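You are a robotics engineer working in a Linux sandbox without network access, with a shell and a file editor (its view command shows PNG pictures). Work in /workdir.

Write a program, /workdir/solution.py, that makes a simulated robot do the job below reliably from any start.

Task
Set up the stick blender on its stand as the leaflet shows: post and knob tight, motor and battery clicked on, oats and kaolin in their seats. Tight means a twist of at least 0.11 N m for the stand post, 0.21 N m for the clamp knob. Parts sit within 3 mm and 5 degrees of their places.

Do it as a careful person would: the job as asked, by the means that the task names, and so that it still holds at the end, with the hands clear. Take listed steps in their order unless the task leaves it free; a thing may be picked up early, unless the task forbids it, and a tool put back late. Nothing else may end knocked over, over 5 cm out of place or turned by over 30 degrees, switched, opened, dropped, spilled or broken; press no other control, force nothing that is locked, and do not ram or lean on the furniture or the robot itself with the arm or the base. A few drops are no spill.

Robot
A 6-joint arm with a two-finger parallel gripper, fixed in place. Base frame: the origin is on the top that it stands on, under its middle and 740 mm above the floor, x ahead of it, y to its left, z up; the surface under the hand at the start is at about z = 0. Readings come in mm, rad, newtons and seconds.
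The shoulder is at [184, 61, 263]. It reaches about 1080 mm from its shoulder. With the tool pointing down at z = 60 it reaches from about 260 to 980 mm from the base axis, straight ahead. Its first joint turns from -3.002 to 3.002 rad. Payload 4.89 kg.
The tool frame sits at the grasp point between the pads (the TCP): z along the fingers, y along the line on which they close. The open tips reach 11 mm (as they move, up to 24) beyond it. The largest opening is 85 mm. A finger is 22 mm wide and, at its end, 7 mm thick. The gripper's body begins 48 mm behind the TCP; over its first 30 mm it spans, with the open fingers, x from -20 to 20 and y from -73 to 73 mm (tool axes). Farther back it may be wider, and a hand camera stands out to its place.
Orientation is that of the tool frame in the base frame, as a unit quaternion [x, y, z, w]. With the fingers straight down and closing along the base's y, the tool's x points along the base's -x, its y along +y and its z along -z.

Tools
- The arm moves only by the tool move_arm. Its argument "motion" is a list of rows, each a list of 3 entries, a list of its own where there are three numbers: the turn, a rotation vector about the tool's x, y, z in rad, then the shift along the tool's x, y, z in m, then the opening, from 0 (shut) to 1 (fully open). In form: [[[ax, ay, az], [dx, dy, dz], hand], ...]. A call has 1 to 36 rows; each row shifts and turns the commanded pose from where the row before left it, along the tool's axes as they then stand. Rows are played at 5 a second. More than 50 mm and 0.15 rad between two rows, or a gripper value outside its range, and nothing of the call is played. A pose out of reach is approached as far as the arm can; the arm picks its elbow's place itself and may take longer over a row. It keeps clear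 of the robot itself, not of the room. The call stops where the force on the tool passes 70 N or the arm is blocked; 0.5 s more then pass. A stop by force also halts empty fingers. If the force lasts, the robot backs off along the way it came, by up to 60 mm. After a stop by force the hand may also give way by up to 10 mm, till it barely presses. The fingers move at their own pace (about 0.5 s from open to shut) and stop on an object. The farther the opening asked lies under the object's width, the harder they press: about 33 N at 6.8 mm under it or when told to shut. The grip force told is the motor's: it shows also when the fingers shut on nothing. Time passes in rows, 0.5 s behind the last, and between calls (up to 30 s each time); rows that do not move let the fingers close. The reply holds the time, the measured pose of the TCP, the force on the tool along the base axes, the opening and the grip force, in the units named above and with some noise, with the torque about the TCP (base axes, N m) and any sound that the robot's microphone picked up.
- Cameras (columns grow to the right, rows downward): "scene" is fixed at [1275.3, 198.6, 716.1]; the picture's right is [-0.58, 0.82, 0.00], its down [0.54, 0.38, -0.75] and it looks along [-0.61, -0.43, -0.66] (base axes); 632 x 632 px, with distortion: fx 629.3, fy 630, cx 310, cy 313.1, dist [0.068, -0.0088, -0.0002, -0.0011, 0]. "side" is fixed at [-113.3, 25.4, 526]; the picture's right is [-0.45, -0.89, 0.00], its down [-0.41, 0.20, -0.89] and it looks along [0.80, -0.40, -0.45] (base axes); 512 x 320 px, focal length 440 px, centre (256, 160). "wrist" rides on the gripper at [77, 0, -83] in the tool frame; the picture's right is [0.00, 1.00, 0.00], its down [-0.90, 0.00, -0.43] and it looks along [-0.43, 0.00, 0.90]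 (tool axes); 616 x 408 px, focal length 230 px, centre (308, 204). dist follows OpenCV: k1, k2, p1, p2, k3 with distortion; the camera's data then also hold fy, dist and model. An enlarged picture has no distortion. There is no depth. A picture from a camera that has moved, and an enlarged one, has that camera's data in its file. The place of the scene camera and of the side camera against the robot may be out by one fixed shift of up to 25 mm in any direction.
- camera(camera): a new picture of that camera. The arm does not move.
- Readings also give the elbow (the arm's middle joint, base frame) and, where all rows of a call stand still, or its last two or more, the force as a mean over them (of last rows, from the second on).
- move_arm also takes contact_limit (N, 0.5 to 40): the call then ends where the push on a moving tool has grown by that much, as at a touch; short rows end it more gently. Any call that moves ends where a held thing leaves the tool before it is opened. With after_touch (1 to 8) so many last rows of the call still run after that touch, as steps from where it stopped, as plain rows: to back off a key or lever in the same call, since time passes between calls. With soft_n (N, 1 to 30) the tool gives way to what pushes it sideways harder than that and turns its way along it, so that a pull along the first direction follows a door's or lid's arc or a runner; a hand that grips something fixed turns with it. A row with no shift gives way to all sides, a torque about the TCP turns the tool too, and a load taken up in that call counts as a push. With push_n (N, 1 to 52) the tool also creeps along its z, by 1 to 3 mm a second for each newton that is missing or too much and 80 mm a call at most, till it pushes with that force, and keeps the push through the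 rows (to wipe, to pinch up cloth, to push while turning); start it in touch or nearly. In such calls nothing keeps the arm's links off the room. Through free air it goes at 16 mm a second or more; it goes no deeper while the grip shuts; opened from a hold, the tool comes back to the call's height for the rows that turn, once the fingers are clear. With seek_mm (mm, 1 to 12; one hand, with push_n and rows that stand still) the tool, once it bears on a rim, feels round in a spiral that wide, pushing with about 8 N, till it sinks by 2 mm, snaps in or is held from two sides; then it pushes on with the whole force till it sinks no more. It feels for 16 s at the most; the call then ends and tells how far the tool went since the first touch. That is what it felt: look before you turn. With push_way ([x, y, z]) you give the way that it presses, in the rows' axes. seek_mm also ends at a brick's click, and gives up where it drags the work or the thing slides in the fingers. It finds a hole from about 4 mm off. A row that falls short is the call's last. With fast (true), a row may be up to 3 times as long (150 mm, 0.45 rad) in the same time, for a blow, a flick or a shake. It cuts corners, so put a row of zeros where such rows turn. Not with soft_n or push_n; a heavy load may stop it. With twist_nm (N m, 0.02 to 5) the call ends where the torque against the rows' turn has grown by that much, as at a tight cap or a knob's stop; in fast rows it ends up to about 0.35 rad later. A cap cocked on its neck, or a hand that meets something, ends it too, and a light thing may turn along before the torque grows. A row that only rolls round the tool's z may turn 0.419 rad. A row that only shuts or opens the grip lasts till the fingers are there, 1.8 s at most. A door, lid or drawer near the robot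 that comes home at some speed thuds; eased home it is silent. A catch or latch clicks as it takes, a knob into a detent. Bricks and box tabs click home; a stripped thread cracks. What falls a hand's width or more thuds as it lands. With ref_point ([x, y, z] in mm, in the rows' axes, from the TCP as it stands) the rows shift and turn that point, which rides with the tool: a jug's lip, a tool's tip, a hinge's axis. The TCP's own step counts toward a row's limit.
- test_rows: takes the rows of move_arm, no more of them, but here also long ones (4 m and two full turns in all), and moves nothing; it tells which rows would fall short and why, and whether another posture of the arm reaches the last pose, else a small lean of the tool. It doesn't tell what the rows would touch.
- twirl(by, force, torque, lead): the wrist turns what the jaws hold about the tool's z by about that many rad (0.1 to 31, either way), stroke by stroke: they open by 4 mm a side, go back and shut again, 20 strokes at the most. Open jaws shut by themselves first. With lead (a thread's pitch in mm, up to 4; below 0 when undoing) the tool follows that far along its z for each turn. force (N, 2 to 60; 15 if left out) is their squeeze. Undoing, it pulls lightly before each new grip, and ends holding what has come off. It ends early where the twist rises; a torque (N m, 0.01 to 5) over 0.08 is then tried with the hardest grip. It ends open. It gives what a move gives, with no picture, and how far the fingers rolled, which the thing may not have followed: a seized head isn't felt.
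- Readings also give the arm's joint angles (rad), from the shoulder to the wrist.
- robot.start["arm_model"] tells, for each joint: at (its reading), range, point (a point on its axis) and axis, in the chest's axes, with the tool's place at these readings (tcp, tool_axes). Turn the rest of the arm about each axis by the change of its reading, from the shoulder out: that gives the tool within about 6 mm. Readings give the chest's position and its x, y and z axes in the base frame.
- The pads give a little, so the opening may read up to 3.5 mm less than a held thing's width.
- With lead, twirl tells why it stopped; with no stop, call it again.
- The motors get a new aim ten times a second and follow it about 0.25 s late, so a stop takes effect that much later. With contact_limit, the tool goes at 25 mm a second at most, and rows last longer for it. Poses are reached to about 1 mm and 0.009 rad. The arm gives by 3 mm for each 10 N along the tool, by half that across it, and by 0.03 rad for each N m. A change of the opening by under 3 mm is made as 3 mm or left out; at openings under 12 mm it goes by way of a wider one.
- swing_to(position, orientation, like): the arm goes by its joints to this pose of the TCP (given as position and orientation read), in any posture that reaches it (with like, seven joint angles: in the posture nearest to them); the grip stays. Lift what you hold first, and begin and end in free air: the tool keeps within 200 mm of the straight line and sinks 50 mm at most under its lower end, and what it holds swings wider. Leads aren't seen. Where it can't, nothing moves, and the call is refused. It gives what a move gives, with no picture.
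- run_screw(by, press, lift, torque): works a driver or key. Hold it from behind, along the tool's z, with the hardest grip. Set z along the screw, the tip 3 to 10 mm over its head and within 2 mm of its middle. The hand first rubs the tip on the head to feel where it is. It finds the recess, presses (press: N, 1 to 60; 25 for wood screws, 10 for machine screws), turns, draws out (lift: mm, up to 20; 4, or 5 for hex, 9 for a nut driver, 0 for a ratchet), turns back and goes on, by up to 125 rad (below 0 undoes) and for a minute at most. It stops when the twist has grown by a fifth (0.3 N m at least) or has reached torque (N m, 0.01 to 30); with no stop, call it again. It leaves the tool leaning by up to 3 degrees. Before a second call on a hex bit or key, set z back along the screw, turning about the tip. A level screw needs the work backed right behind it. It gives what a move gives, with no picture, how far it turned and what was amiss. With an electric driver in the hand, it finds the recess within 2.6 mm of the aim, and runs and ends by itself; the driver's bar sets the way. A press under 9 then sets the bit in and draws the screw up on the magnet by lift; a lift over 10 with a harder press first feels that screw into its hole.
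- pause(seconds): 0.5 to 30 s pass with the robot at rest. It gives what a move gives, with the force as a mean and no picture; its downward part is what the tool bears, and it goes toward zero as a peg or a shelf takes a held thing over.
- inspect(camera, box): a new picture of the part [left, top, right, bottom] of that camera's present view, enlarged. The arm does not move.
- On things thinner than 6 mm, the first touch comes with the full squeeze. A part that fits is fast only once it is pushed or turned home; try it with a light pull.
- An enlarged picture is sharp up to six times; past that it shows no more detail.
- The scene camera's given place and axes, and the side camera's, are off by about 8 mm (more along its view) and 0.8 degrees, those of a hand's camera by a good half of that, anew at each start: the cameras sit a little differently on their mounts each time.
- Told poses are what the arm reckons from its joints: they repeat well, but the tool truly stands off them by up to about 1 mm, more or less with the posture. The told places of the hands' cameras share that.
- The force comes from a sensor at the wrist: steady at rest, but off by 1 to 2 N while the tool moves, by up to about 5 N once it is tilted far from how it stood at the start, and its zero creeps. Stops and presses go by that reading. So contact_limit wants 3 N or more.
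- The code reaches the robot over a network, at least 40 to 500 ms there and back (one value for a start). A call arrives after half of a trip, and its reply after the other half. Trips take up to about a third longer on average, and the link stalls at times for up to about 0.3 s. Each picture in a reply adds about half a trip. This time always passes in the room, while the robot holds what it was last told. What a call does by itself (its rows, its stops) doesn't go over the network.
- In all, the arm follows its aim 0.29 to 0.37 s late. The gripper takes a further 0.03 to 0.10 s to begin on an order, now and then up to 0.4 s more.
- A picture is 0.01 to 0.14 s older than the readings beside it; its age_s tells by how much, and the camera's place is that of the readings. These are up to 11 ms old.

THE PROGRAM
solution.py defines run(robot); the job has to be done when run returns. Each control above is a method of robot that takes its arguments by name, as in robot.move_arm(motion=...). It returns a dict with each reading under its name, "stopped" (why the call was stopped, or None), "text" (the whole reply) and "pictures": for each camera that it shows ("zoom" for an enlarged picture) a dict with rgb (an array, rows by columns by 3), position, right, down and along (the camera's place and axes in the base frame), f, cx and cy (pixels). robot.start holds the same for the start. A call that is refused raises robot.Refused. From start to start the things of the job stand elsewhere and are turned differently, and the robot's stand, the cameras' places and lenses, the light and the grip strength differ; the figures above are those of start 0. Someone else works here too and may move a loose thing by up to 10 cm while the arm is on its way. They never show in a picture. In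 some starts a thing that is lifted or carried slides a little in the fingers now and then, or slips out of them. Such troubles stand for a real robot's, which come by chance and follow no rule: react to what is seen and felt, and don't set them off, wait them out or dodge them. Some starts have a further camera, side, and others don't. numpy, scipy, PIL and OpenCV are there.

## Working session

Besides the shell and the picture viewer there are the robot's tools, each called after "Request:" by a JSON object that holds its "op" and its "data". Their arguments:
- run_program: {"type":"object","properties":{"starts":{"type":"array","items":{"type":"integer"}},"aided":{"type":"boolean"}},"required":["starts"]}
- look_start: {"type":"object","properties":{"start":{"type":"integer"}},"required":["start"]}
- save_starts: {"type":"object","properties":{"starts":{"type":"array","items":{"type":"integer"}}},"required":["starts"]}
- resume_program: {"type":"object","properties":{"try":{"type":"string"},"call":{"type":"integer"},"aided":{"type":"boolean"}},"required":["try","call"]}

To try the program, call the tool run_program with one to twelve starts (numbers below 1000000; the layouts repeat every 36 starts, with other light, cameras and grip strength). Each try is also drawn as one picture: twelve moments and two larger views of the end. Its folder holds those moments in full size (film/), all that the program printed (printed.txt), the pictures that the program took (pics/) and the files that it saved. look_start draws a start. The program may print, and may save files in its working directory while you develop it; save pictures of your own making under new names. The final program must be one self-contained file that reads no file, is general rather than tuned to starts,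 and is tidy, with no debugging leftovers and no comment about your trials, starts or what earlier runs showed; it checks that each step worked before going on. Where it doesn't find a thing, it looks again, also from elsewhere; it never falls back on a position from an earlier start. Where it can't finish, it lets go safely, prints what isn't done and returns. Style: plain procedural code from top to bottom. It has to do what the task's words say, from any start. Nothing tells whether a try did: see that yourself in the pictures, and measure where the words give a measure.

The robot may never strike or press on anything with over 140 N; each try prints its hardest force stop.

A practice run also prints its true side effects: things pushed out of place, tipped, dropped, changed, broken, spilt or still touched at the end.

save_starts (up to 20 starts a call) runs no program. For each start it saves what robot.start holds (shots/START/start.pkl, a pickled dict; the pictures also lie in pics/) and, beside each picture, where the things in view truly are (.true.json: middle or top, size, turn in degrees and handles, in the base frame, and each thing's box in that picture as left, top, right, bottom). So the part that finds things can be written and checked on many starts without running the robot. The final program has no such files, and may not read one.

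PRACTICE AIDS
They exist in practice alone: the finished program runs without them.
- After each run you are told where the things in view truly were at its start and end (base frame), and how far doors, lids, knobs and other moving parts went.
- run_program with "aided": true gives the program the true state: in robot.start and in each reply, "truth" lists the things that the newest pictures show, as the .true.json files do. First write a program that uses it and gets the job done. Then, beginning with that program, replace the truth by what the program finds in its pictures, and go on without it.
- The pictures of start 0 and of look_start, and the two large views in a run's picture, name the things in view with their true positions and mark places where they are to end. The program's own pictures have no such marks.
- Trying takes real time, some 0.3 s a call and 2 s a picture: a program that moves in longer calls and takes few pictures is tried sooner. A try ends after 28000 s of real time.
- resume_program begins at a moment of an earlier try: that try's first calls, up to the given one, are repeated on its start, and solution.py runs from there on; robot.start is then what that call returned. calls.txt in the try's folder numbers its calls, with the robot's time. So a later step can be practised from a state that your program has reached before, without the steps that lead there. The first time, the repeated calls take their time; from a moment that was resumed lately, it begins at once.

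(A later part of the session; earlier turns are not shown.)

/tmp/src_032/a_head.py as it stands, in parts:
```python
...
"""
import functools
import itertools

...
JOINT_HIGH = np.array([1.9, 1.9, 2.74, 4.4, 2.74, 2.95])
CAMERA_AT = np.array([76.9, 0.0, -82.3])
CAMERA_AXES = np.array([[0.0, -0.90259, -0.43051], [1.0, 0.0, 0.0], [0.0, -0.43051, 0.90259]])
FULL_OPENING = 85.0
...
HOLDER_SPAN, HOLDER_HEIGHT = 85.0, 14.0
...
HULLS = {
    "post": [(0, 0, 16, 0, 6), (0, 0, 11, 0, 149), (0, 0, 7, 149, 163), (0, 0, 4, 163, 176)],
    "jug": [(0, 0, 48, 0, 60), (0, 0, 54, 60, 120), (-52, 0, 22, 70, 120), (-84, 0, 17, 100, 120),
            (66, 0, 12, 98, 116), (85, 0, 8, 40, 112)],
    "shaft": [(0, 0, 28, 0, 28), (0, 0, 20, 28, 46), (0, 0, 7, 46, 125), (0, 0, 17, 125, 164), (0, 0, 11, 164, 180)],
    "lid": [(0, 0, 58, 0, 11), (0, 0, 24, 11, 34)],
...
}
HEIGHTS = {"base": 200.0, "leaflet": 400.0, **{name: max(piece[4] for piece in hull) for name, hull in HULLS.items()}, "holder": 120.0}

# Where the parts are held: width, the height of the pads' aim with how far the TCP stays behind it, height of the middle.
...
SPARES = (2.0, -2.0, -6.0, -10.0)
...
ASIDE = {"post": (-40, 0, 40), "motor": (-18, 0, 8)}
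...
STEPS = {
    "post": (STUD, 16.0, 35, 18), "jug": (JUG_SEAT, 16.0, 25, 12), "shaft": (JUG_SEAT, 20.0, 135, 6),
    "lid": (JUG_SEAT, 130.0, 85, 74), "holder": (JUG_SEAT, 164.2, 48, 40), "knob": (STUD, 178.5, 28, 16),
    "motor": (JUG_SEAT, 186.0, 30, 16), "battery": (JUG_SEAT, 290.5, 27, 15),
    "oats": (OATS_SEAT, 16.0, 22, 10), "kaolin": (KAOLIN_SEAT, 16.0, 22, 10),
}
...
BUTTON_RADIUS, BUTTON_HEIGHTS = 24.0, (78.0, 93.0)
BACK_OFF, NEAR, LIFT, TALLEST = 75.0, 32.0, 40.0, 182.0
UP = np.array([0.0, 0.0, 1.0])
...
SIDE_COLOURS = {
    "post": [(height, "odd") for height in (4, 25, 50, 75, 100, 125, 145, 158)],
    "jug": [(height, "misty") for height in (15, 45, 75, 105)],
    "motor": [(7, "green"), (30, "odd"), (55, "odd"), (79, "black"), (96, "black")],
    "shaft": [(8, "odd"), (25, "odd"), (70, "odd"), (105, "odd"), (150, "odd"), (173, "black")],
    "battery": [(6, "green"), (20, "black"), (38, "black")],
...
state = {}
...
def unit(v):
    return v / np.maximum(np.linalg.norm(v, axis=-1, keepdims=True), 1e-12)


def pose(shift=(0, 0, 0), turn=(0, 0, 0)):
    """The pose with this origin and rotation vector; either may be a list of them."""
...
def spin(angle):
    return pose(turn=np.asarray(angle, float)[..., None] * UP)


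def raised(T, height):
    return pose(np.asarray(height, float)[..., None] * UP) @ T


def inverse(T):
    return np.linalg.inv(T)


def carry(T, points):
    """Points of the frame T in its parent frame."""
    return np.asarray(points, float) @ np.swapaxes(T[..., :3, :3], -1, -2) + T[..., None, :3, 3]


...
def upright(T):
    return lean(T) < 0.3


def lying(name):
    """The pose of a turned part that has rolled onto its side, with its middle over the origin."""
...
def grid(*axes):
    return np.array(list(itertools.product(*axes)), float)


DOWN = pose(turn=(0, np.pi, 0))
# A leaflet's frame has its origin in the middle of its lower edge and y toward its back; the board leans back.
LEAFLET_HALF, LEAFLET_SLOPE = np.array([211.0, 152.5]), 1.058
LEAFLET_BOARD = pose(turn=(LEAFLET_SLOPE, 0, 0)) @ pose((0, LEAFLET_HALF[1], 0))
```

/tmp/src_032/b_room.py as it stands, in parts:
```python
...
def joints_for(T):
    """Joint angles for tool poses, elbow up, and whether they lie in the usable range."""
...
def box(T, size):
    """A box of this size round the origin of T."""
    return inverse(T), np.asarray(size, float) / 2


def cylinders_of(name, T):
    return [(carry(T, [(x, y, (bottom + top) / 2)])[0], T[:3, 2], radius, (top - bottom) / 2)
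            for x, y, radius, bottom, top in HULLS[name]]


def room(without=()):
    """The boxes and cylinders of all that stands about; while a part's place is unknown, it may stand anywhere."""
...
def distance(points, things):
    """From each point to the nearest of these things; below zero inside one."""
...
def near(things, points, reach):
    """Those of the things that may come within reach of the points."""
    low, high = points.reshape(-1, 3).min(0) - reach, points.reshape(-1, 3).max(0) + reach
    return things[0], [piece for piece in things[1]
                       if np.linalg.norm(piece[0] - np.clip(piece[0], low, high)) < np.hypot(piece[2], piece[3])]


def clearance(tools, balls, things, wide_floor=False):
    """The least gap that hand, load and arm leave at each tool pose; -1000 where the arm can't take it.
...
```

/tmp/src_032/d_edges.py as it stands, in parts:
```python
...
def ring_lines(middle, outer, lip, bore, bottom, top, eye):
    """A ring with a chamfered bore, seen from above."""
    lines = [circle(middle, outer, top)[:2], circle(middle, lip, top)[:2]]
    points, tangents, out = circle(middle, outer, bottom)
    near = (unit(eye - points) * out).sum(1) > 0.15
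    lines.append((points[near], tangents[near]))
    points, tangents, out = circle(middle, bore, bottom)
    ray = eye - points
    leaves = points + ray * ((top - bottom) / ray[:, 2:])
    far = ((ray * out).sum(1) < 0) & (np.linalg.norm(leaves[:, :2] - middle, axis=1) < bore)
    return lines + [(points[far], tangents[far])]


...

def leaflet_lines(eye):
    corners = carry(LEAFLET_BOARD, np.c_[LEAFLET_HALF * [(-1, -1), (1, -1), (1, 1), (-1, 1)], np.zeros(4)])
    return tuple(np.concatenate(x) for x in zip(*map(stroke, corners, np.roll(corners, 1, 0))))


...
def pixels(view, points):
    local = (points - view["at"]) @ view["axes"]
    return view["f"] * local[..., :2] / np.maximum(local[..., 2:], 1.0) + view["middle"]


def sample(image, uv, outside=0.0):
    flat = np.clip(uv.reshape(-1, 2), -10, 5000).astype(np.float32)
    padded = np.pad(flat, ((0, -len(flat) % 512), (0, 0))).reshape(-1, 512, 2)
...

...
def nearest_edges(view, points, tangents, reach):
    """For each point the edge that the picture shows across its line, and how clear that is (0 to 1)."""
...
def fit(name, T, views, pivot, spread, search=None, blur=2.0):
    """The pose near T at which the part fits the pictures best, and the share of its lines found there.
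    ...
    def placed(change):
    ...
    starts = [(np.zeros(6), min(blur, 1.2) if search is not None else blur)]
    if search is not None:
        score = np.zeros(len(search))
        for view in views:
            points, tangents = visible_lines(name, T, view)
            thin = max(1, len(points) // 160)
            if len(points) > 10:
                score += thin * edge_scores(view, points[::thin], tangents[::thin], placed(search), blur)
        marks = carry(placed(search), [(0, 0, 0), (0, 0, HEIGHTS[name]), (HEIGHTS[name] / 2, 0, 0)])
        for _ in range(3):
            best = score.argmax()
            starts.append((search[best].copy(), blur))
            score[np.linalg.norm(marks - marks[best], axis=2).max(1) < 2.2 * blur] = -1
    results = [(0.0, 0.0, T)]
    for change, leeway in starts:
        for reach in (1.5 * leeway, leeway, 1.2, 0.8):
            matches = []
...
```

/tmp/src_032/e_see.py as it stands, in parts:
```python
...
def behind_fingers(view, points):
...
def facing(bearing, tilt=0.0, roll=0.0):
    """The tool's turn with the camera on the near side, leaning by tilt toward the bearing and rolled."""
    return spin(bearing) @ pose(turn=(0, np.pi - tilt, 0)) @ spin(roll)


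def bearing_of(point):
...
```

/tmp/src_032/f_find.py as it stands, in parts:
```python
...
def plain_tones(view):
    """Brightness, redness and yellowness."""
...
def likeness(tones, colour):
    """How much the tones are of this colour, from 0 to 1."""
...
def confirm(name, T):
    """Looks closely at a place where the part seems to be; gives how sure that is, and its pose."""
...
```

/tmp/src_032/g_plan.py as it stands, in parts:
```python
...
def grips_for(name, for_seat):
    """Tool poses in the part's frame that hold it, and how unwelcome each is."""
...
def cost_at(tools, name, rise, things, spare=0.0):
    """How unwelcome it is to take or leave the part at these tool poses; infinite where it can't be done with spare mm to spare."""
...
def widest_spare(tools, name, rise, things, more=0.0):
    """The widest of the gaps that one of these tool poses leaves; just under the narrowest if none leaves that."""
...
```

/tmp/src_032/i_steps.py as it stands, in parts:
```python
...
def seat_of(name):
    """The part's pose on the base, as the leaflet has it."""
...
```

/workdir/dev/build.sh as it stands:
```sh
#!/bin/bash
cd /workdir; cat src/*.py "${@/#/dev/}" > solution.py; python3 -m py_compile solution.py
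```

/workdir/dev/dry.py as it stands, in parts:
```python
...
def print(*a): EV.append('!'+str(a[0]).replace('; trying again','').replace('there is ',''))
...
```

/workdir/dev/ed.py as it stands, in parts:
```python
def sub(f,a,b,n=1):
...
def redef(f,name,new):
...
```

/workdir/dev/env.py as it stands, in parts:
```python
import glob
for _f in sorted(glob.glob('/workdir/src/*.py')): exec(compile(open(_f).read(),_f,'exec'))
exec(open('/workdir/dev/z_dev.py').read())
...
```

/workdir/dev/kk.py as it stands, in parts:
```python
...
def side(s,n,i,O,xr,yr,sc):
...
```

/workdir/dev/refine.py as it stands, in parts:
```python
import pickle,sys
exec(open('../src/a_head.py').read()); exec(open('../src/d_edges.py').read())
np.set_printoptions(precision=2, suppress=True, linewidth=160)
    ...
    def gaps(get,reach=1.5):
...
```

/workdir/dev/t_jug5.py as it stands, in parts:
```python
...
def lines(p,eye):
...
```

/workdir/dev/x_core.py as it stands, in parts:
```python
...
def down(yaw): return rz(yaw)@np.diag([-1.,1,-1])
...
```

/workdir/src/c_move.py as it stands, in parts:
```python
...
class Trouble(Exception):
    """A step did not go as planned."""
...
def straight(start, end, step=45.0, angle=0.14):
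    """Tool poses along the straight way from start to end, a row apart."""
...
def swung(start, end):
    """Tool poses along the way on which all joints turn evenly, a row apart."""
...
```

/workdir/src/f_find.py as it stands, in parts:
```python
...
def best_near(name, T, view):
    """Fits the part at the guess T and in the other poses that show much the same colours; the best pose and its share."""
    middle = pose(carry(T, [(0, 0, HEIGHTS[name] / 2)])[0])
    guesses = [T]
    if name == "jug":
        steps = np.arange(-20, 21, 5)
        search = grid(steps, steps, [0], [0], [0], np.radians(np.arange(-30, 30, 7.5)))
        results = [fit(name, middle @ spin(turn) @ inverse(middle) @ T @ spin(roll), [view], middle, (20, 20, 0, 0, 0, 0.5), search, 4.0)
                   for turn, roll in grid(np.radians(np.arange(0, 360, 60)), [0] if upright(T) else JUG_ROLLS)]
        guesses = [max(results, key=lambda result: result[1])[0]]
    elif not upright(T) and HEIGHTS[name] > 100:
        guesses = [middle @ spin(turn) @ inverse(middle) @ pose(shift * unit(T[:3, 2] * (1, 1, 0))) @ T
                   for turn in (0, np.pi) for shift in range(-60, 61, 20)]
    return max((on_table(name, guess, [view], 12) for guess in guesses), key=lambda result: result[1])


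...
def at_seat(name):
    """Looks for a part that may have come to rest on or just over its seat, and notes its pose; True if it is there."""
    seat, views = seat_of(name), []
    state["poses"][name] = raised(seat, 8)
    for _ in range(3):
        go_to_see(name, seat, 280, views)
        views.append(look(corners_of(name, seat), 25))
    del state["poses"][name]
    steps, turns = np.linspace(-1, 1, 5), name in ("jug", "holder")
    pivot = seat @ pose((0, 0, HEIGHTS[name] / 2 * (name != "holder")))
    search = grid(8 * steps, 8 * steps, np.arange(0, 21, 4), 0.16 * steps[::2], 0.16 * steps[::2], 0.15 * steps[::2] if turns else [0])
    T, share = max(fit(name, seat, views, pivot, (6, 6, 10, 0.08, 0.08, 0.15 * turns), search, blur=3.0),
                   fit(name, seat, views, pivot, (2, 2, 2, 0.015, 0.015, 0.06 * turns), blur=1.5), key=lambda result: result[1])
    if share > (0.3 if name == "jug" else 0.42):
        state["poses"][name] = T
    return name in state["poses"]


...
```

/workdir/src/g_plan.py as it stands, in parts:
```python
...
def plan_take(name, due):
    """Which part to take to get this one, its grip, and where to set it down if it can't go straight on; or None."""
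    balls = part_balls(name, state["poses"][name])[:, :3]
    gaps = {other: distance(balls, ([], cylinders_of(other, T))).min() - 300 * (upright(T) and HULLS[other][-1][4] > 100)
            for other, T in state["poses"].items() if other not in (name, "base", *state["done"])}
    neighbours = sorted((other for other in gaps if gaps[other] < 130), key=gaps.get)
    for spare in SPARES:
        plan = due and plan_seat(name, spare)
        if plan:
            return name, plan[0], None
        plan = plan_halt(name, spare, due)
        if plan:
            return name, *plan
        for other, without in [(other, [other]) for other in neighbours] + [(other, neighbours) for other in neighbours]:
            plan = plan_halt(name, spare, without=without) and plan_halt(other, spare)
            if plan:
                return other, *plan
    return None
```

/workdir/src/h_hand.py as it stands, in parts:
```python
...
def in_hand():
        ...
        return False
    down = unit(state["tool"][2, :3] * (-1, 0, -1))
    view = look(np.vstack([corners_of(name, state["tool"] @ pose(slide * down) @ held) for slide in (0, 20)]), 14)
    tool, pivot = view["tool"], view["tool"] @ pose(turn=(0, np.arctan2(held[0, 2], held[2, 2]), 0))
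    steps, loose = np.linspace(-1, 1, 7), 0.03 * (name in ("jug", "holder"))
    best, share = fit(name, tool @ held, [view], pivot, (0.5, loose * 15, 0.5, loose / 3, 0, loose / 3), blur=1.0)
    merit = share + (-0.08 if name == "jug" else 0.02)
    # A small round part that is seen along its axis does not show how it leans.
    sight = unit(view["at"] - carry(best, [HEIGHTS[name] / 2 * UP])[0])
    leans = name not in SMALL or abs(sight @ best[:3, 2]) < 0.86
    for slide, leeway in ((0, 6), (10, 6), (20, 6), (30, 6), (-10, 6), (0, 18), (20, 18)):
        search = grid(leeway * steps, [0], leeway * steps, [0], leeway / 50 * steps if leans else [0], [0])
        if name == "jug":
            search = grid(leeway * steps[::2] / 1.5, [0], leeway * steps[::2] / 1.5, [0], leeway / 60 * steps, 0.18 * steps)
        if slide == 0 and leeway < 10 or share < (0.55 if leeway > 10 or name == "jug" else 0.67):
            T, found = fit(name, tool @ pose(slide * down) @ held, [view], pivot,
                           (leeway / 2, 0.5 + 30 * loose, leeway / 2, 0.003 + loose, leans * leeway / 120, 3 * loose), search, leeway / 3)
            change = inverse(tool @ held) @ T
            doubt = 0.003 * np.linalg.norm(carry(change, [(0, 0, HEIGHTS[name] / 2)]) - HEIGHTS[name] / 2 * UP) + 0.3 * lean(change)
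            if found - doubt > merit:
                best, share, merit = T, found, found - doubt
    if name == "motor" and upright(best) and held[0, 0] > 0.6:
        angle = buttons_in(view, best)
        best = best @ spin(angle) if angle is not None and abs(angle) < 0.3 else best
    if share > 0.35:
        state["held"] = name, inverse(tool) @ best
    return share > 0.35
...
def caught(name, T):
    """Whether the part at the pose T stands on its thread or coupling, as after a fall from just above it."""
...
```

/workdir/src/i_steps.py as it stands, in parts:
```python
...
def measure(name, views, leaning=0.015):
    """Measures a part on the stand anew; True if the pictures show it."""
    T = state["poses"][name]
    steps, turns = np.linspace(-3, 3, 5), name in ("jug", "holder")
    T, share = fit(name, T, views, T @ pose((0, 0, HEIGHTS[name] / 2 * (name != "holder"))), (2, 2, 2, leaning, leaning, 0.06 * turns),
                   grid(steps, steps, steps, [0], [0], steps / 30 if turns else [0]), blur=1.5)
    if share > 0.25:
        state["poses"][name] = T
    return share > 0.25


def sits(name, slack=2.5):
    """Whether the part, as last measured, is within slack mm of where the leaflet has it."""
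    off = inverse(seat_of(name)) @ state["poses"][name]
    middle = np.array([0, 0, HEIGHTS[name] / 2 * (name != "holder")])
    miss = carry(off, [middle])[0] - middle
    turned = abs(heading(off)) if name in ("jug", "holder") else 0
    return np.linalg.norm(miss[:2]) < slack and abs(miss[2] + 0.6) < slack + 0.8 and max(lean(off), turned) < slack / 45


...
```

```bash
cd /workdir && python3 - <<'EOF'
exec(open('/workdir/dev/ed.py').read())
A,B,C,D,E,F,G,H,I=['src/'+n for n in('a_head.py','b_room.py','c_move.py','d_edges.py','e_see.py','f_find.py','g_plan.py','h_hand.py','i_steps.py')]
sub(A,'import functools\n','')
redef(A,'wrap','')
sub(A,'''HEIGHTS = {"base": 200.0, "leaflet": 400.0, **{name: max(piece[4] for piece in hull) for name, hull in HULLS.items()}, "holder": 120.0}
''','''HEIGHTS = {name: max(piece[4] for piece in hull) for name, hull in HULLS.items()}
# How far each thing extends, roughly, along its longest side.
SPANS = {**HEIGHTS, "holder": 120.0, "base": 200.0, "leaflet": 400.0}
''')
sub(A,'''DOWN = pose(turn=(0, np.pi, 0))
# A leaflet's''','''def centre_of(name):
    """The point half way up the part's axis."""
    return HEIGHTS[name] / 2 * UP


# The tool's turn with the fingers straight down.
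DOWN = pose(turn=(0, np.pi, 0))
# A leaflet's''')
sub(D,'''        marks = carry(placed(search), [(0, 0, 0), (0, 0, HEIGHTS[name]), (HEIGHTS[name] / 2, 0, 0)])''','''        marks = carry(placed(search), SPANS[name] * np.array([(0, 0, 0), (0, 0, 1), (0.5, 0, 0)]))''')
sub(D,'''    near = (unit(eye - points) * out).sum(1) > 0.15
    lines.append((points[near], tangents[near]))''','''    front = (unit(eye - points) * out).sum(1) > 0.15
    lines.append((points[front], tangents[front]))''')
sub(D,'def leaflet_lines(eye):','def leaflet_lines(_eye):')
sub(F,'middle = pose(carry(T, [(0, 0, HEIGHTS[name] / 2)])[0])','middle = pose(carry(T, [centre_of(name)])[0])')
sub(F,'pivot = seat @ pose((0, 0, HEIGHTS[name] / 2 * (name != "holder")))','pivot = seat @ pose(centre_of(name))')
sub(H,'carry(best, [HEIGHTS[name] / 2 * UP])','carry(best, [centre_of(name)])')
sub(H,'np.linalg.norm(carry(change, [(0, 0, HEIGHTS[name] / 2)]) - HEIGHTS[name] / 2 * UP)','np.linalg.norm(carry(change, [centre_of(name)]) - centre_of(name))')
sub(I,'T @ pose((0, 0, HEIGHTS[name] / 2 * (name != "holder")))','T @ pose(centre_of(name))')
sub(I,'''    middle = np.array([0, 0, HEIGHTS[name] / 2 * (name != "holder")])
    miss = carry(off, [middle])[0] - middle
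''','''    miss = carry(off, [centre_of(name)])[0] - centre_of(name)
''')
EOF
grep -n "wrap(" dev/z_dev.py dev/rv.py dev/dry.py | head -5; awk 'length>120 {f=FILENAME; sub(/src\//,"",f); print substr(f,1,1) FNR"|"$0}' src/*.py
```

```text
dev/z_dev.py:27:def dev_wrap():
dev/z_dev.py:82:    dev_wrap(); g=globals()
dev/z_dev.py:119:    dev_wrap()
dev/dry.py:72:    rng=np.random.default_rng(seed); run=RUNS[seed%N]; fix,P=layout(run); fix['leaflets']=[T for T in fix['leaflets'] if abs(wrap(heading(T)-heading(fix['leaflets'][0])))<0.4]+[pose((130,-420,0))@spin(np.pi)]*(run[:3] in('016','017') and run[9:]!='1' and run[9:]!='3'); state.clear(); state.update(fix); state['fixtures']=sum(map(leaflet_boxes,fix['leaflets']),[])+fix['fixtures'][-1:]; EV.clear()
a37|    "motor": [(23, 0, 1), (23, 15.2, 1), (23, 70.2, 1), (22.8, 104.3, 1), (12, 104.3, 1), (12, 112.6, 1), (9.7, 116, 1)],
a42|SPOUT = [(-100.8, 0), (-98.7, 3.7), (-94.1, 5.7), (-85, 7.7), (-75.1, 11.2), (-65.3, 17.3), (-54.9, 25.9), (-44.8, 34.8),
a70|# Where the parts are held: width, the height of the pads' aim with how far the TCP stays behind it, height of the middle.
a73|GRIP_HEIGHTS = {"post": (136, 0), "shaft": (153, 3), "lid": (24, 12), "knob": (12, 14), "motor": (82, 0), "battery": (28, 3),
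a75|MIDDLES = {"post": 84, "jug": 60, "shaft": 150, "lid": 24, "knob": 12, "motor": 48, "battery": 24, "oats": 30, "kaolin": 30}
b59|            (0, 0, -105, 42), (0, 0, -140, 44), (0, 0, -180, 45), (80, 0, -90, 25), (54, 0, -108, 14), (-43, 0, -108, 18)]
b127|        nearest = np.minimum(nearest, np.hypot(np.maximum(side, 0), np.maximum(end, 0)) + np.minimum(np.maximum(side, end), 0))
b158|    least = np.minimum(least.min(1), (np.minimum(distance(arm, near(things, arm, 120)), arm[..., 2] - 8) - radii).min(1))
c33|    share = np.interp(np.linspace(0, length[-1], max(1, int(np.ceil(length[-1]))) + 1)[1:], length, np.linspace(0, 1, 241))
c107|    """The way along straight lines through the stops, by the joints through the vias, and straight through the later stops."""
c109|    return np.concatenate([straight(a, b) for a, b in zip(stops, stops[1:])] + [swung(a, b) for a, b in zip(middle, middle[1:])]
c127|    """Stops by which the hand gets as near as it can to this height: back along the tool and aside, then up, maybe on a slant."""
c130|    options = [(0, 0, sides[0])] + [(step, slant, side) for step, slant in ((0, 0.35), (30, 0), (30, 0.35)) for side in sides[1:]]
c140|            exits.append((way[count - 1, 2, 3] + 2 * np.minimum(gaps[:count], 40).mean() - trouble, [T, first, way[count - 1]]))
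c151|    keep = (clearance(vias, balls, things) > 40) & (vias[:, 2, 3] > height) & (np.abs(joints_for(vias)[0] - q).max(1) < 1e-3)
c168|            dense = np.stack([(2 * whole[:-1] + whole[1:]) / 3, (whole[:-1] + 2 * whole[1:]) / 3, whole[1:]], 1).reshape(-1, 4, 4)
c172|            least = np.minimum(np.minimum(ends[0] + 0.1 * np.maximum(gone, 90), ends[1] + 0.1 * np.maximum(left, 90)) - 11, 6)
d235|                    matches.append((view, points) + nearest_edges(view, carry(now, points), tangents @ now[:3, :3].T, reach))
e16|            "middle": np.array([picture["cx"], picture["cy"]]) - 0.5, "at": at, "axes": axes, "told_at": at, "told_axes": axes,
e27|        guess = {"at": carry(tool, [CAMERA_AT])[0], "axes": tool[:3, :3] @ CAMERA_AXES, "f": whole["f"], "middle": size / 2}
e33|            picture = robot.inspect(camera="wrist", box=[int(k) for k in np.r_[middle - half, middle + half]])["pictures"]["zoom"]
f29|    tones = np.vstack([sample(plain_tones(view), pixels(view, spots), np.nan)[~behind_fingers(view, spots)] for view in views])
f103|            spots += [(*carry(T, [(middle[0] + k.real, middle[1] + k.imag, height)])[0], colour, weight / len(ring)) for k in ring]
f156|    lines = [np.convolve(np.bincount(np.int32((rim @ (np.cos(a), np.sin(a)) + 2000) / 2)), np.ones(4)).max() for a in angles]
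f157|    frame = min(spin(angles[np.argmax(lines)] + np.array([0, np.pi / 2])), key=lambda T: np.std(chart["cells"][wood > 0] @ T[:2, 0]))
f182|    return [box(T @ LEAFLET_BOARD @ pose((0, 0, -8)), (*(2 * LEAFLET_HALF + 10), 24)), box(T @ pose((0, 130, 72)), (270, 116, 144)),
f248|    swing, tilt, roll, more = grid(np.radians(np.arange(-135, 181, 45)), (0.0, 0.35, 0.7), np.radians(np.arange(-135, 181, 45)),
f251|    turns = spin(bearing_of(middle) + swing[keep]) @ pose(turn=(np.pi - tilt[keep, None]) * (0, 1, 0)) @ spin(roll[keep])
f281|    return sum(weight * np.nan_to_num(likeness(tone, colour), nan=0.4) for tone, (*_, colour, weight) in zip(tones, spots))
f290|    return fit(name, T, views, pose(middle), (leeway, leeway, 0, 0, 0, turns * leeway / 60), search, blur=max(leeway / 4, 1.5))
f300|    """Fits the part at the guess T and in the other poses that show much the same colours; the best pose and its share."""
f306|        results = [fit(name, middle @ spin(turn) @ inverse(middle) @ T @ spin(roll), [view], middle, (20, 20, 0, 0, 0, 0.5), search, 4.0)
f332|    others = [piece for other, T in state["poses"].items() if other not in (name, "base") for piece in cylinders_of(other, T)]
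f348|                best = max([best] + [confirm(name, T) for score, T in closer[:1] if score > 0.35], key=lambda result: result[0])
f364|    search = grid(8 * steps, 8 * steps, np.arange(0, 21, 4), 0.16 * steps[::2], 0.16 * steps[::2], 0.15 * steps[::2] if turns else [0])
f366|                   fit(name, seat, views, pivot, (2, 2, 2, 0.015, 0.015, 0.06 * turns), blur=1.5), key=lambda result: result[1])
g33|        return grips[gaps > 2], (12 * np.abs(tilt) + 2 * np.abs(np.abs(angle) - 1.2) + np.maximum(8 - gaps, 0))[gaps > 2]
g36|        grips = pose((0, 46, HOLDER_HEIGHT / 2) + aside[:, None] * (0, 1, 0), (0, 0, np.pi / 2)) @ pose(turn=tilt[:, None] * (0, 1, 0))
g37|        return grips @ DOWN @ spin(flip) @ pose(-back[:, None] * UP), 12 * np.abs(tilt) + 0.8 * back + 0.5 * np.abs(aside)
g47|        angle, tilt, back, aside = grid(angles, np.radians(np.arange(-135, 136, 15)), np.arange(0, 19, 3), ASIDE.get(name, [0])).T
g49|    grips = raised(spin(angle), height + aside) @ pose(turn=tilt[:, None] * (0, 1, 0)) @ DOWN @ pose(-back[:, None] * UP)
g59|    """How unwelcome it is to take or leave the part at these tool poses; infinite where it can't be done with spare mm to spare."""
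g70|        doable = (gaps > least + spare) & (play > max(spare, 0) * np.array([0.004, 0.01, 0.05, 0.02, 0.02, 0.02])).all(1)
g71|        cost[left] += np.where(doable, 0.2 * np.maximum(20 - gaps, 0) + 0.6 * np.maximum(6 - gaps, 0) + 2 * np.maximum(-gaps, 0) + strain, np.inf)
g78|    return next((spare for spare in SPARES for batch in batches if np.isfinite(cost_at(batch, name, rise, things, spare + more)).any()),
g83|    return widest_spare(seat_of(name) @ grips_for(name, True)[0], name, STEPS[name][2], room(without=(name, "unknown")), 1.0)
g126|    return [np.eye(4)] + [lying(name) @ spin(np.arctan2(-T[2, 1], -T[2, 0])) for _ in range(name in SIDE_COLOURS and not upright(T))]
g134|    keep = (away > 420) & (away < 800) & (inside > 80) & (np.linalg.norm(spots - state["poses"]["base"][:3, 3], axis=1) < 600)
g139|    score = np.minimum(gaps - girth, 90) - 0.15 * np.abs(away - 620) + 0.3 * np.minimum(inside, 190) - 1000 * (gaps < girth + 15)
g183|    """For a jug that no square grip reaches: a grip aslant on its near wall, the hold that it swings up into, a place close by."""
g185|    angle, tilt, slant, flip = np.radians(grid(np.r_[-125:-34:15, 35:126:15], range(-30, 31, 10), range(10, 36, 5), (0, 180))).T
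g195|            there = cost_at(places[roomy] @ holds[best], "jug", LIFT, things, spare) + 0.2 * np.linalg.norm(shifts[roomy], axis=1)
g204|    gaps = {other: distance(balls, ([], cylinders_of(other, T))).min() - 300 * (upright(T) and HULLS[other][-1][4] > 100)
g214|        for other, without in [(other, [other]) for other in neighbours] + [(other, neighbours) for other in neighbours]:
h20|            search = grid(leeway * steps[::2] / 1.5, [0], leeway * steps[::2] / 1.5, [0], leeway / 60 * steps, 0.18 * steps)
h23|                           (leeway / 2, 0.5 + 30 * loose, leeway / 2, 0.003 + loose, leans * leeway / 120, 3 * loose), search, leeway / 3)
h46|    spots = BUTTON_RADIUS * np.c_[front.real, front.imag, 0 * front.real] + np.add.outer(BUTTON_HEIGHTS, (-2, 0, 2)).reshape(-1, 1, 1) * UP
h88|        if not np.isfinite(cost_at(tool[None], name, LIFT, room(without=(name,)), 0.0 if np.isfinite(before) else -12.0)[0]):
h119|    """Goes in to the grip, shuts the fingers on the part so that they have this hold, and lifts it unless it is caught."""
h159|    """Takes the held part over the place, if need be only rise mm high but else with room to slide; False if there is no way."""
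i118|    """Turns the part on in one firm grip, slowly till it is snug and then by ever smaller steps; True if it is tight then."""
i129|    while np.mean(felt[-2:]) < aim and turned < 1.35 * aim / stiffness and joints_for(state["aim"])[0][5] < JOINT_HIGH[5] - 0.3:
i301|    state.update(robot=robot, poses={}, done=[], fastened=set(), fixtures=[], leaflets=[], clutter=[], held=None, unknown=True,
```

```bash
cd /workdir && cp -r src /tmp/src_pre_tidy && echo 'def wrap(angle): return (angle + np.pi) % (2 * np.pi) - np.pi' > /tmp/w.txt && python3 - <<'EOF'
import glob
R={
'a37':'''    "motor": [(23, 0, 1), (23, 15.2, 1), (23, 70.2, 1), (22.8, 104.3, 1), (12, 104.3, 1), (12, 112.6, 1),
              (9.7, 116, 1)],''',
'a42':'''SPOUT = [(-100.8, 0), (-98.7, 3.7), (-94.1, 5.7), (-85, 7.7), (-75.1, 11.2), (-65.3, 17.3), (-54.9, 25.9),''',
'a43':'''         (-44.8, 34.8), (-34.8, 42.2), (-25, 47.8), (-13.8, 51.8)]''',
'a70':'''# Where the parts are held: the width, the height of the pads' aim with how far the TCP stays behind it,
# and the height of the middle.''',
'a73':'''GRIP_HEIGHTS = {"post": (136, 0), "shaft": (153, 3), "lid": (24, 12), "knob": (12, 14), "motor": (82, 0),''',
'a74':'''                "battery": (28, 3), "oats": (36, 3), "kaolin": (36, 3)}''',
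'a75':'''MIDDLES = {"post": 84, "jug": 60, "shaft": 150, "lid": 24, "knob": 12, "motor": 48, "battery": 24,
           "oats": 30, "kaolin": 30}''',
'b59':'''            (0, 0, -105, 42), (0, 0, -140, 44), (0, 0, -180, 45),
            (80, 0, -90, 25), (54, 0, -108, 14), (-43, 0, -108, 18)]''',
'b127':'''        outside = np.hypot(np.maximum(side, 0), np.maximum(end, 0))
        nearest = np.minimum(nearest, outside + np.minimum(np.maximum(side, end), 0))''',
'b158':'''    round_arm = np.minimum(distance(arm, near(things, arm, 120)), arm[..., 2] - 8) - radii
    least = np.minimum(least.min(1), round_arm.min(1))''',
'c33':'''    count = max(1, int(np.ceil(length[-1])))
    share = np.interp(np.linspace(0, length[-1], count + 1)[1:], length, np.linspace(0, 1, 241))''',
'c107':'''    """The way straight through the stops, by the joints through the vias, and straight through the later stops."""''',
'c109':'''    return np.concatenate([straight(a, b) for a, b in zip(stops, stops[1:])]
                          + [swung(a, b) for a, b in zip(middle, middle[1:])]''',
'c127':'''    """Stops by which the hand gets nearest to this height: back along the tool and aside, then up, maybe aslant."""''',
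'c130':'''    options = [(0, 0, sides[0])]
    options += [(step, slant, side) for step, slant in ((0, 0.35), (30, 0), (30, 0.35)) for side in sides[1:]]''',
'c140':'''            merit = way[count - 1, 2, 3] + 2 * np.minimum(gaps[:count], 40).mean() - trouble
            exits.append((merit, [T, first, way[count - 1]]))''',
'c151':'''    keep = (clearance(vias, balls, things) > 40) & (vias[:, 2, 3] > height)
    keep &= np.abs(joints_for(vias)[0] - q).max(1) < 1e-3''',
'c168':'''            thirds = [(2 * whole[:-1] + whole[1:]) / 3, (whole[:-1] + 2 * whole[1:]) / 3, whole[1:]]
            dense = np.stack(thirds, 1).reshape(-1, 4, 4)''',
'c172':'''            least = np.minimum(ends[0] + 0.1 * np.maximum(gone, 90), ends[1] + 0.1 * np.maximum(left, 90))
            least = np.minimum(least - 11, 6)''',
'd235':'''                    edges = nearest_edges(view, carry(now, points), tangents @ now[:3, :3].T, reach)
                    matches.append((view, points, *edges))''',
'e16':'''            "middle": np.array([picture["cx"], picture["cy"]]) - 0.5, "at": at, "axes": axes,''',
'e17':'''            "told_at": at, "told_axes": axes, "fingers": np.zeros((0, 4))}''',
'e27':'''        guess = {"at": carry(tool, [CAMERA_AT])[0], "axes": tool[:3, :3] @ CAMERA_AXES,
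                 "f": whole["f"], "middle": size / 2}''',
'e33':'''            part = [int(k) for k in np.r_[middle - half, middle + half]]
            picture = robot.inspect(camera="wrist", box=part)["pictures"]["zoom"]''',
'f29':'''    tones = np.vstack([sample(plain_tones(view), pixels(view, spots), np.nan)[~behind_fingers(view, spots)]
                       for view in views])''',
'f103':'''            points = carry(T, [(middle[0] + k.real, middle[1] + k.imag, height) for k in ring])
            spots += [(*point, colour, weight / len(ring)) for point in points]''',
'f156':'''    counts = [np.bincount(np.int32((rim @ (np.cos(angle), np.sin(angle)) + 2000) / 2)) for angle in angles]
    edge = angles[np.argmax([np.convolve(count, np.ones(4)).max() for count in counts])]''',
'f157':'''    frame = min(spin([edge, edge + np.pi / 2]), key=lambda T: np.std(chart["cells"][wood > 0] @ T[:2, 0]))''',
'f182':'''    return [box(T @ LEAFLET_BOARD @ pose((0, 0, -8)), (*(2 * LEAFLET_HALF + 10), 24)),
            box(T @ pose((0, 130, 72)), (270, 116, 144)),''',
'f248':'''    eighths = np.radians(np.arange(-135, 181, 45))''',
'f249':'''    swing, tilt, roll, more = grid(eighths, (0.0, 0.35, 0.7), eighths, (0, 90, 200)).T''',
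'f251':'''    turns = facing(bearing_of(middle) + swing[keep], tilt[keep], roll[keep])''',
'f281':'''    return sum(weight * np.nan_to_num(likeness(tone, colour), nan=0.4)
               for tone, (*_, colour, weight) in zip(tones, spots))''',
'f290':'''    spread = leeway, leeway, 0, 0, 0, turns * leeway / 60
    return fit(name, T, views, pose(middle), spread, search, blur=max(leeway / 4, 1.5))''',
'f300':'''    """Fits the part at the guess T and in other poses that show much the same colours; the best pose and its share."""''',
'f306':'''        results = [fit(name, middle @ spin(turn) @ inverse(middle) @ T @ spin(roll), [view], middle,
                       (20, 20, 0, 0, 0, 0.5), search, blur=4.0)''',
'f332':'''    others = [piece for other, T in state["poses"].items() if other not in (name, "base")
              for piece in cylinders_of(other, T)]''',
'f348':'''                best = max([best] + [confirm(name, T) for score, T in closer[:1] if score > 0.35],
                           key=lambda result: result[0])''',
'f364':'''    search = grid(8 * steps, 8 * steps, np.arange(0, 21, 4),
                  0.16 * steps[::2], 0.16 * steps[::2], 0.15 * steps[::2] if turns else [0])''',
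'f366':'''                   fit(name, seat, views, pivot, (2, 2, 2, 0.015, 0.015, 0.06 * turns), blur=1.5),
                   key=lambda result: result[1])''',
'g33':'''        cost = 12 * np.abs(tilt) + 2 * np.abs(np.abs(angle) - 1.2) + np.maximum(8 - gaps, 0)
        return grips[gaps > 2], cost[gaps > 2]''',
'g36':'''        across = pose((0, 46, HOLDER_HEIGHT / 2) + aside[:, None] * (0, 1, 0), (0, 0, np.pi / 2))
        grips = across @ pose(turn=tilt[:, None] * (0, 1, 0)) @ DOWN @ spin(flip) @ pose(-back[:, None] * UP)''',
'g37':'''        return grips, 12 * np.abs(tilt) + 0.8 * back + 0.5 * np.abs(aside)''',
'g47':'''        tilts = np.radians(np.arange(-135, 136, 15))
        angle, tilt, back, aside = grid(angles, tilts, np.arange(0, 19, 3), ASIDE.get(name, [0])).T''',
'g49':'''    hand = pose(turn=tilt[:, None] * (0, 1, 0)) @ DOWN @ pose(-back[:, None] * UP)
    grips = raised(spin(angle), height + aside) @ hand''',
'g59':'''    """How unwelcome it is to take or leave the part at these tool poses; infinite without spare mm to spare."""''',
'g70':'''        loose = (play > max(spare, 0) * np.array([0.004, 0.01, 0.05, 0.02, 0.02, 0.02])).all(1)''',
'g71':'''        cramp = 0.2 * np.maximum(20 - gaps, 0) + 0.6 * np.maximum(6 - gaps, 0) + 2 * np.maximum(-gaps, 0)
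        cost[left] += np.where(loose & (gaps > least + spare), cramp + strain, np.inf)''',
'g78':'''    for spare in SPARES:
        if any(np.isfinite(cost_at(batch, name, rise, things, spare + more)).any() for batch in batches):
            return spare''',
'g79':'''    return SPARES[-1] - 0.1''',
'g83':'''    tools = seat_of(name) @ grips_for(name, True)[0]
    return widest_spare(tools, name, STEPS[name][2], room(without=(name, "unknown")), 1.0)''',
'g126':'''    if name in SIDE_COLOURS and not upright(T):
        return [np.eye(4), lying(name) @ spin(np.arctan2(-T[2, 1], -T[2, 0]))]
    return [np.eye(4)]''',
'g134':'''    keep = (away > 420) & (away < 800) & (inside > 80)
    keep &= np.linalg.norm(spots - state["poses"]["base"][:3, 3], axis=1) < 600''',
'g139':'''    score = np.minimum(gaps - girth, 90) - 1000 * (gaps < girth + 15)
    score = score - 0.15 * np.abs(away - 620) + 0.3 * np.minimum(inside, 190)''',
'g183':'''    """For a jug that no square grip reaches: a grip aslant on its wall, the hold that it swings into, a new place."""''',
'g185':'''    angles = np.r_[-125:-34:15, 35:126:15]
    angle, tilt, slant, flip = np.radians(grid(angles, range(-30, 31, 10), range(10, 36, 5), (0, 180))).T''',
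'g195':'''            there = cost_at(places[roomy] @ holds[best], "jug", LIFT, things, spare)
            there += 0.2 * np.linalg.norm(shifts[roomy], axis=1)''',
'g204':'''    gaps = {other: distance(balls, ([], cylinders_of(other, T))).min() - 300 * (upright(T) and HEIGHTS[other] > 100)''',
'g214':'''        singly, together = [(other, [other]) for other in neighbours], [(other, neighbours) for other in neighbours]
        for other, without in singly + together:''',
'h20':'''            shifts = leeway * steps[::2] / 1.5
            search = grid(shifts, [0], shifts, [0], leeway / 60 * steps, 0.18 * steps)''',
'h22':'''            spread = leeway / 2, 0.5 + 30 * loose, leeway / 2, 0.003 + loose, leans * leeway / 120, 3 * loose''',
'h23':'''            T, found = fit(name, tool @ pose(slide * down) @ held, [view], pivot, spread, search, leeway / 3)''',
'h46':'''    heights = np.add.outer(BUTTON_HEIGHTS, (-2, 0, 2)).reshape(-1, 1, 1)
    spots = BUTTON_RADIUS * np.c_[front.real, front.imag, 0 * front.real] + heights * UP''',
'h88':'''        spare = 0.0 if np.isfinite(before) else -12.0
        if not np.isfinite(cost_at(tool[None], name, LIFT, room(without=(name,)), spare)[0]):''',
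'h119':'''    """Goes in to the grip, shuts the fingers so that they have this hold, and lifts the part unless it is caught."""''',
'h159':'''    """Takes the held part over the place, at least rise mm high, better with room to slide; True if there is a way."""''',
'i118':'''    """Turns the part on in one firm grip, slowly till it is snug, then by ever smaller steps; True if it is tight."""''',
'i129':'''    most = min(1.35 * aim / stiffness, JOINT_HIGH[5] - 0.3 - joints_for(state["aim"])[0][5])
    while np.mean(felt[-2:]) < aim and turned < most:''',
}
for f in sorted(glob.glob('/workdir/src/*.py')):
    k=f.split('/')[-1][0]; L=open(f).read().split('\n')
    for key,new in R.items():
        if key[0]==k:
            n=int(key[1:])-1
            if len(L[n])<=120: print(key,'short:',L[n])
            L[n]=new
    open(f,'w').write('\n'.join(L))
exec(open('/workdir/dev/ed.py').read())
sub('src/e_see.py','pose(turn=(0, np.pi - tilt, 0))','pose(turn=np.multiply.outer(np.pi - tilt, (0, 1, 0)))')
sub('src/i_steps.py','''    state.update(robot=robot, poses={}, done=[], fastened=set(), fixtures=[], leaflets=[], clutter=[], held=None, unknown=True,
                 seat=np.zeros(6), told_shift=np.zeros(6), opening=FULL_OPENING)''','''    state.update(robot=robot, poses={}, done=[], fastened=set(), fixtures=[], leaflets=[], clutter=[], held=None,
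                 unknown=True, seat=np.zeros(6), told_shift=np.zeros(6), opening=FULL_OPENING)''')
EOF
awk 'length>120 {f=FILENAME; sub(/src\//,"",f); print substr(f,1,1) FNR"|"$0}' src/*.py; grep -n "facing(" src/*.py | cut -c1-150; cat dev/rv.py | head -8; cat dev/dry2.sh
```

```text
a43 short:          (-34.8, 42.2), (-25, 47.8), (-13.8, 51.8)]
a74 short:                 "oats": (36, 3), "kaolin": (36, 3)}
e17 short:             "fingers": np.zeros((0, 4))}
f249 short:                                    (0, 90, 200)).T
g79 short:                 SPARES[-1] - 0.1)
h22 short:             T, found = fit(name, tool @ pose(slide * down) @ held, [view], pivot,
src/e_see.py:80:def facing(bearing, tilt=0.0, roll=0.0):
src/e_see.py:139:            goal = pose(middle) @ facing(bearing_of(middle), 0, roll) @ pose(turn=(sway, pitch, 0))
src/f_find.py:238:        goals = pose(spots) @ facing(bearing - short / 2, tilt, roll)
src/f_find.py:255:    turns = facing(bearing_of(middle) + swing[keep], tilt[keep], roll[keep])
src/i_steps.py:143:    over = pose(place[:3, 3] + sum(GRIP_HEIGHTS[name]) * UP) @ facing(bearing_of(place[:3, 3]))
exec(open('/workdir/dev/env.py').read())
import json,os
def load_run(run):
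    d=f'/workdir/runs/{run}/'
    st=pickle.load(open(d+'state.pkl','rb')); state.clear(); state.update(st); state['reply']={'time_s':0,'grip_width':30}; state['held']=None; state['unknown']=False; state['told_shift']=np.r_[state['told_shift'],0,0,0][:6]
    times={int(l.split()[0]):float(l.split()[1]) for l in open(d+'calls.txt') if l[0].isdigit()}
    P=[]
    for f in sorted(glob.glob(d+'pics/*.json')):
#!/bin/bash
cd /workdir; export OMP_NUM_THREADS=1
timeout 570 python3 dev/dry.py "list($1)[::2]" > /tmp/d1.txt 2>&1 & timeout 570 python3 dev/dry.py "list($1)[1::2]" > /tmp/d2.txt 2>&1; wait; cat /tmp/d1.txt /tmp/d2.txt | cut -c1-3000
```

```bash
cd /workdir && cat dev/env.py | head -5; cat /tmp/w.txt >> dev/env.py; dev/build.sh; time dev/dry2.sh "[0,1,2,3,4,5]"; cat > dev/y_reseat.py <<'EOF'

_put_on=put_on
def put_on(name, slack):
    _put_on(name, slack)
    if name not in state['fastened'] and name not in state.setdefault('again',set()):
        state['again'].add(name)
        if name in ('shaft','lid','holder') or int(state['reply']['time_s'])%2: raise Trouble(f'FORCED reseat {name}')
EOF
```

```text
import glob
for _f in sorted(glob.glob('/workdir/src/*.py')): exec(compile(open(_f).read(),_f,'exec'))
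exec(open('/workdir/dev/z_dev.py').read())
def log(*a): print(*[('%.2f'%x if isinstance(x,float) else x) for x in a])
0 L1 jug[2 ]; .; .; .; 3 L8 motor[3 ]; .; 
real	2m57.747s
user	5m28.757s
sys	0m2.677s
```

```bash
cd /workdir && cp -r src /tmp/src_035 && dev/build.sh y_reseat.py z_dev.py
```

```text
(no output)
```

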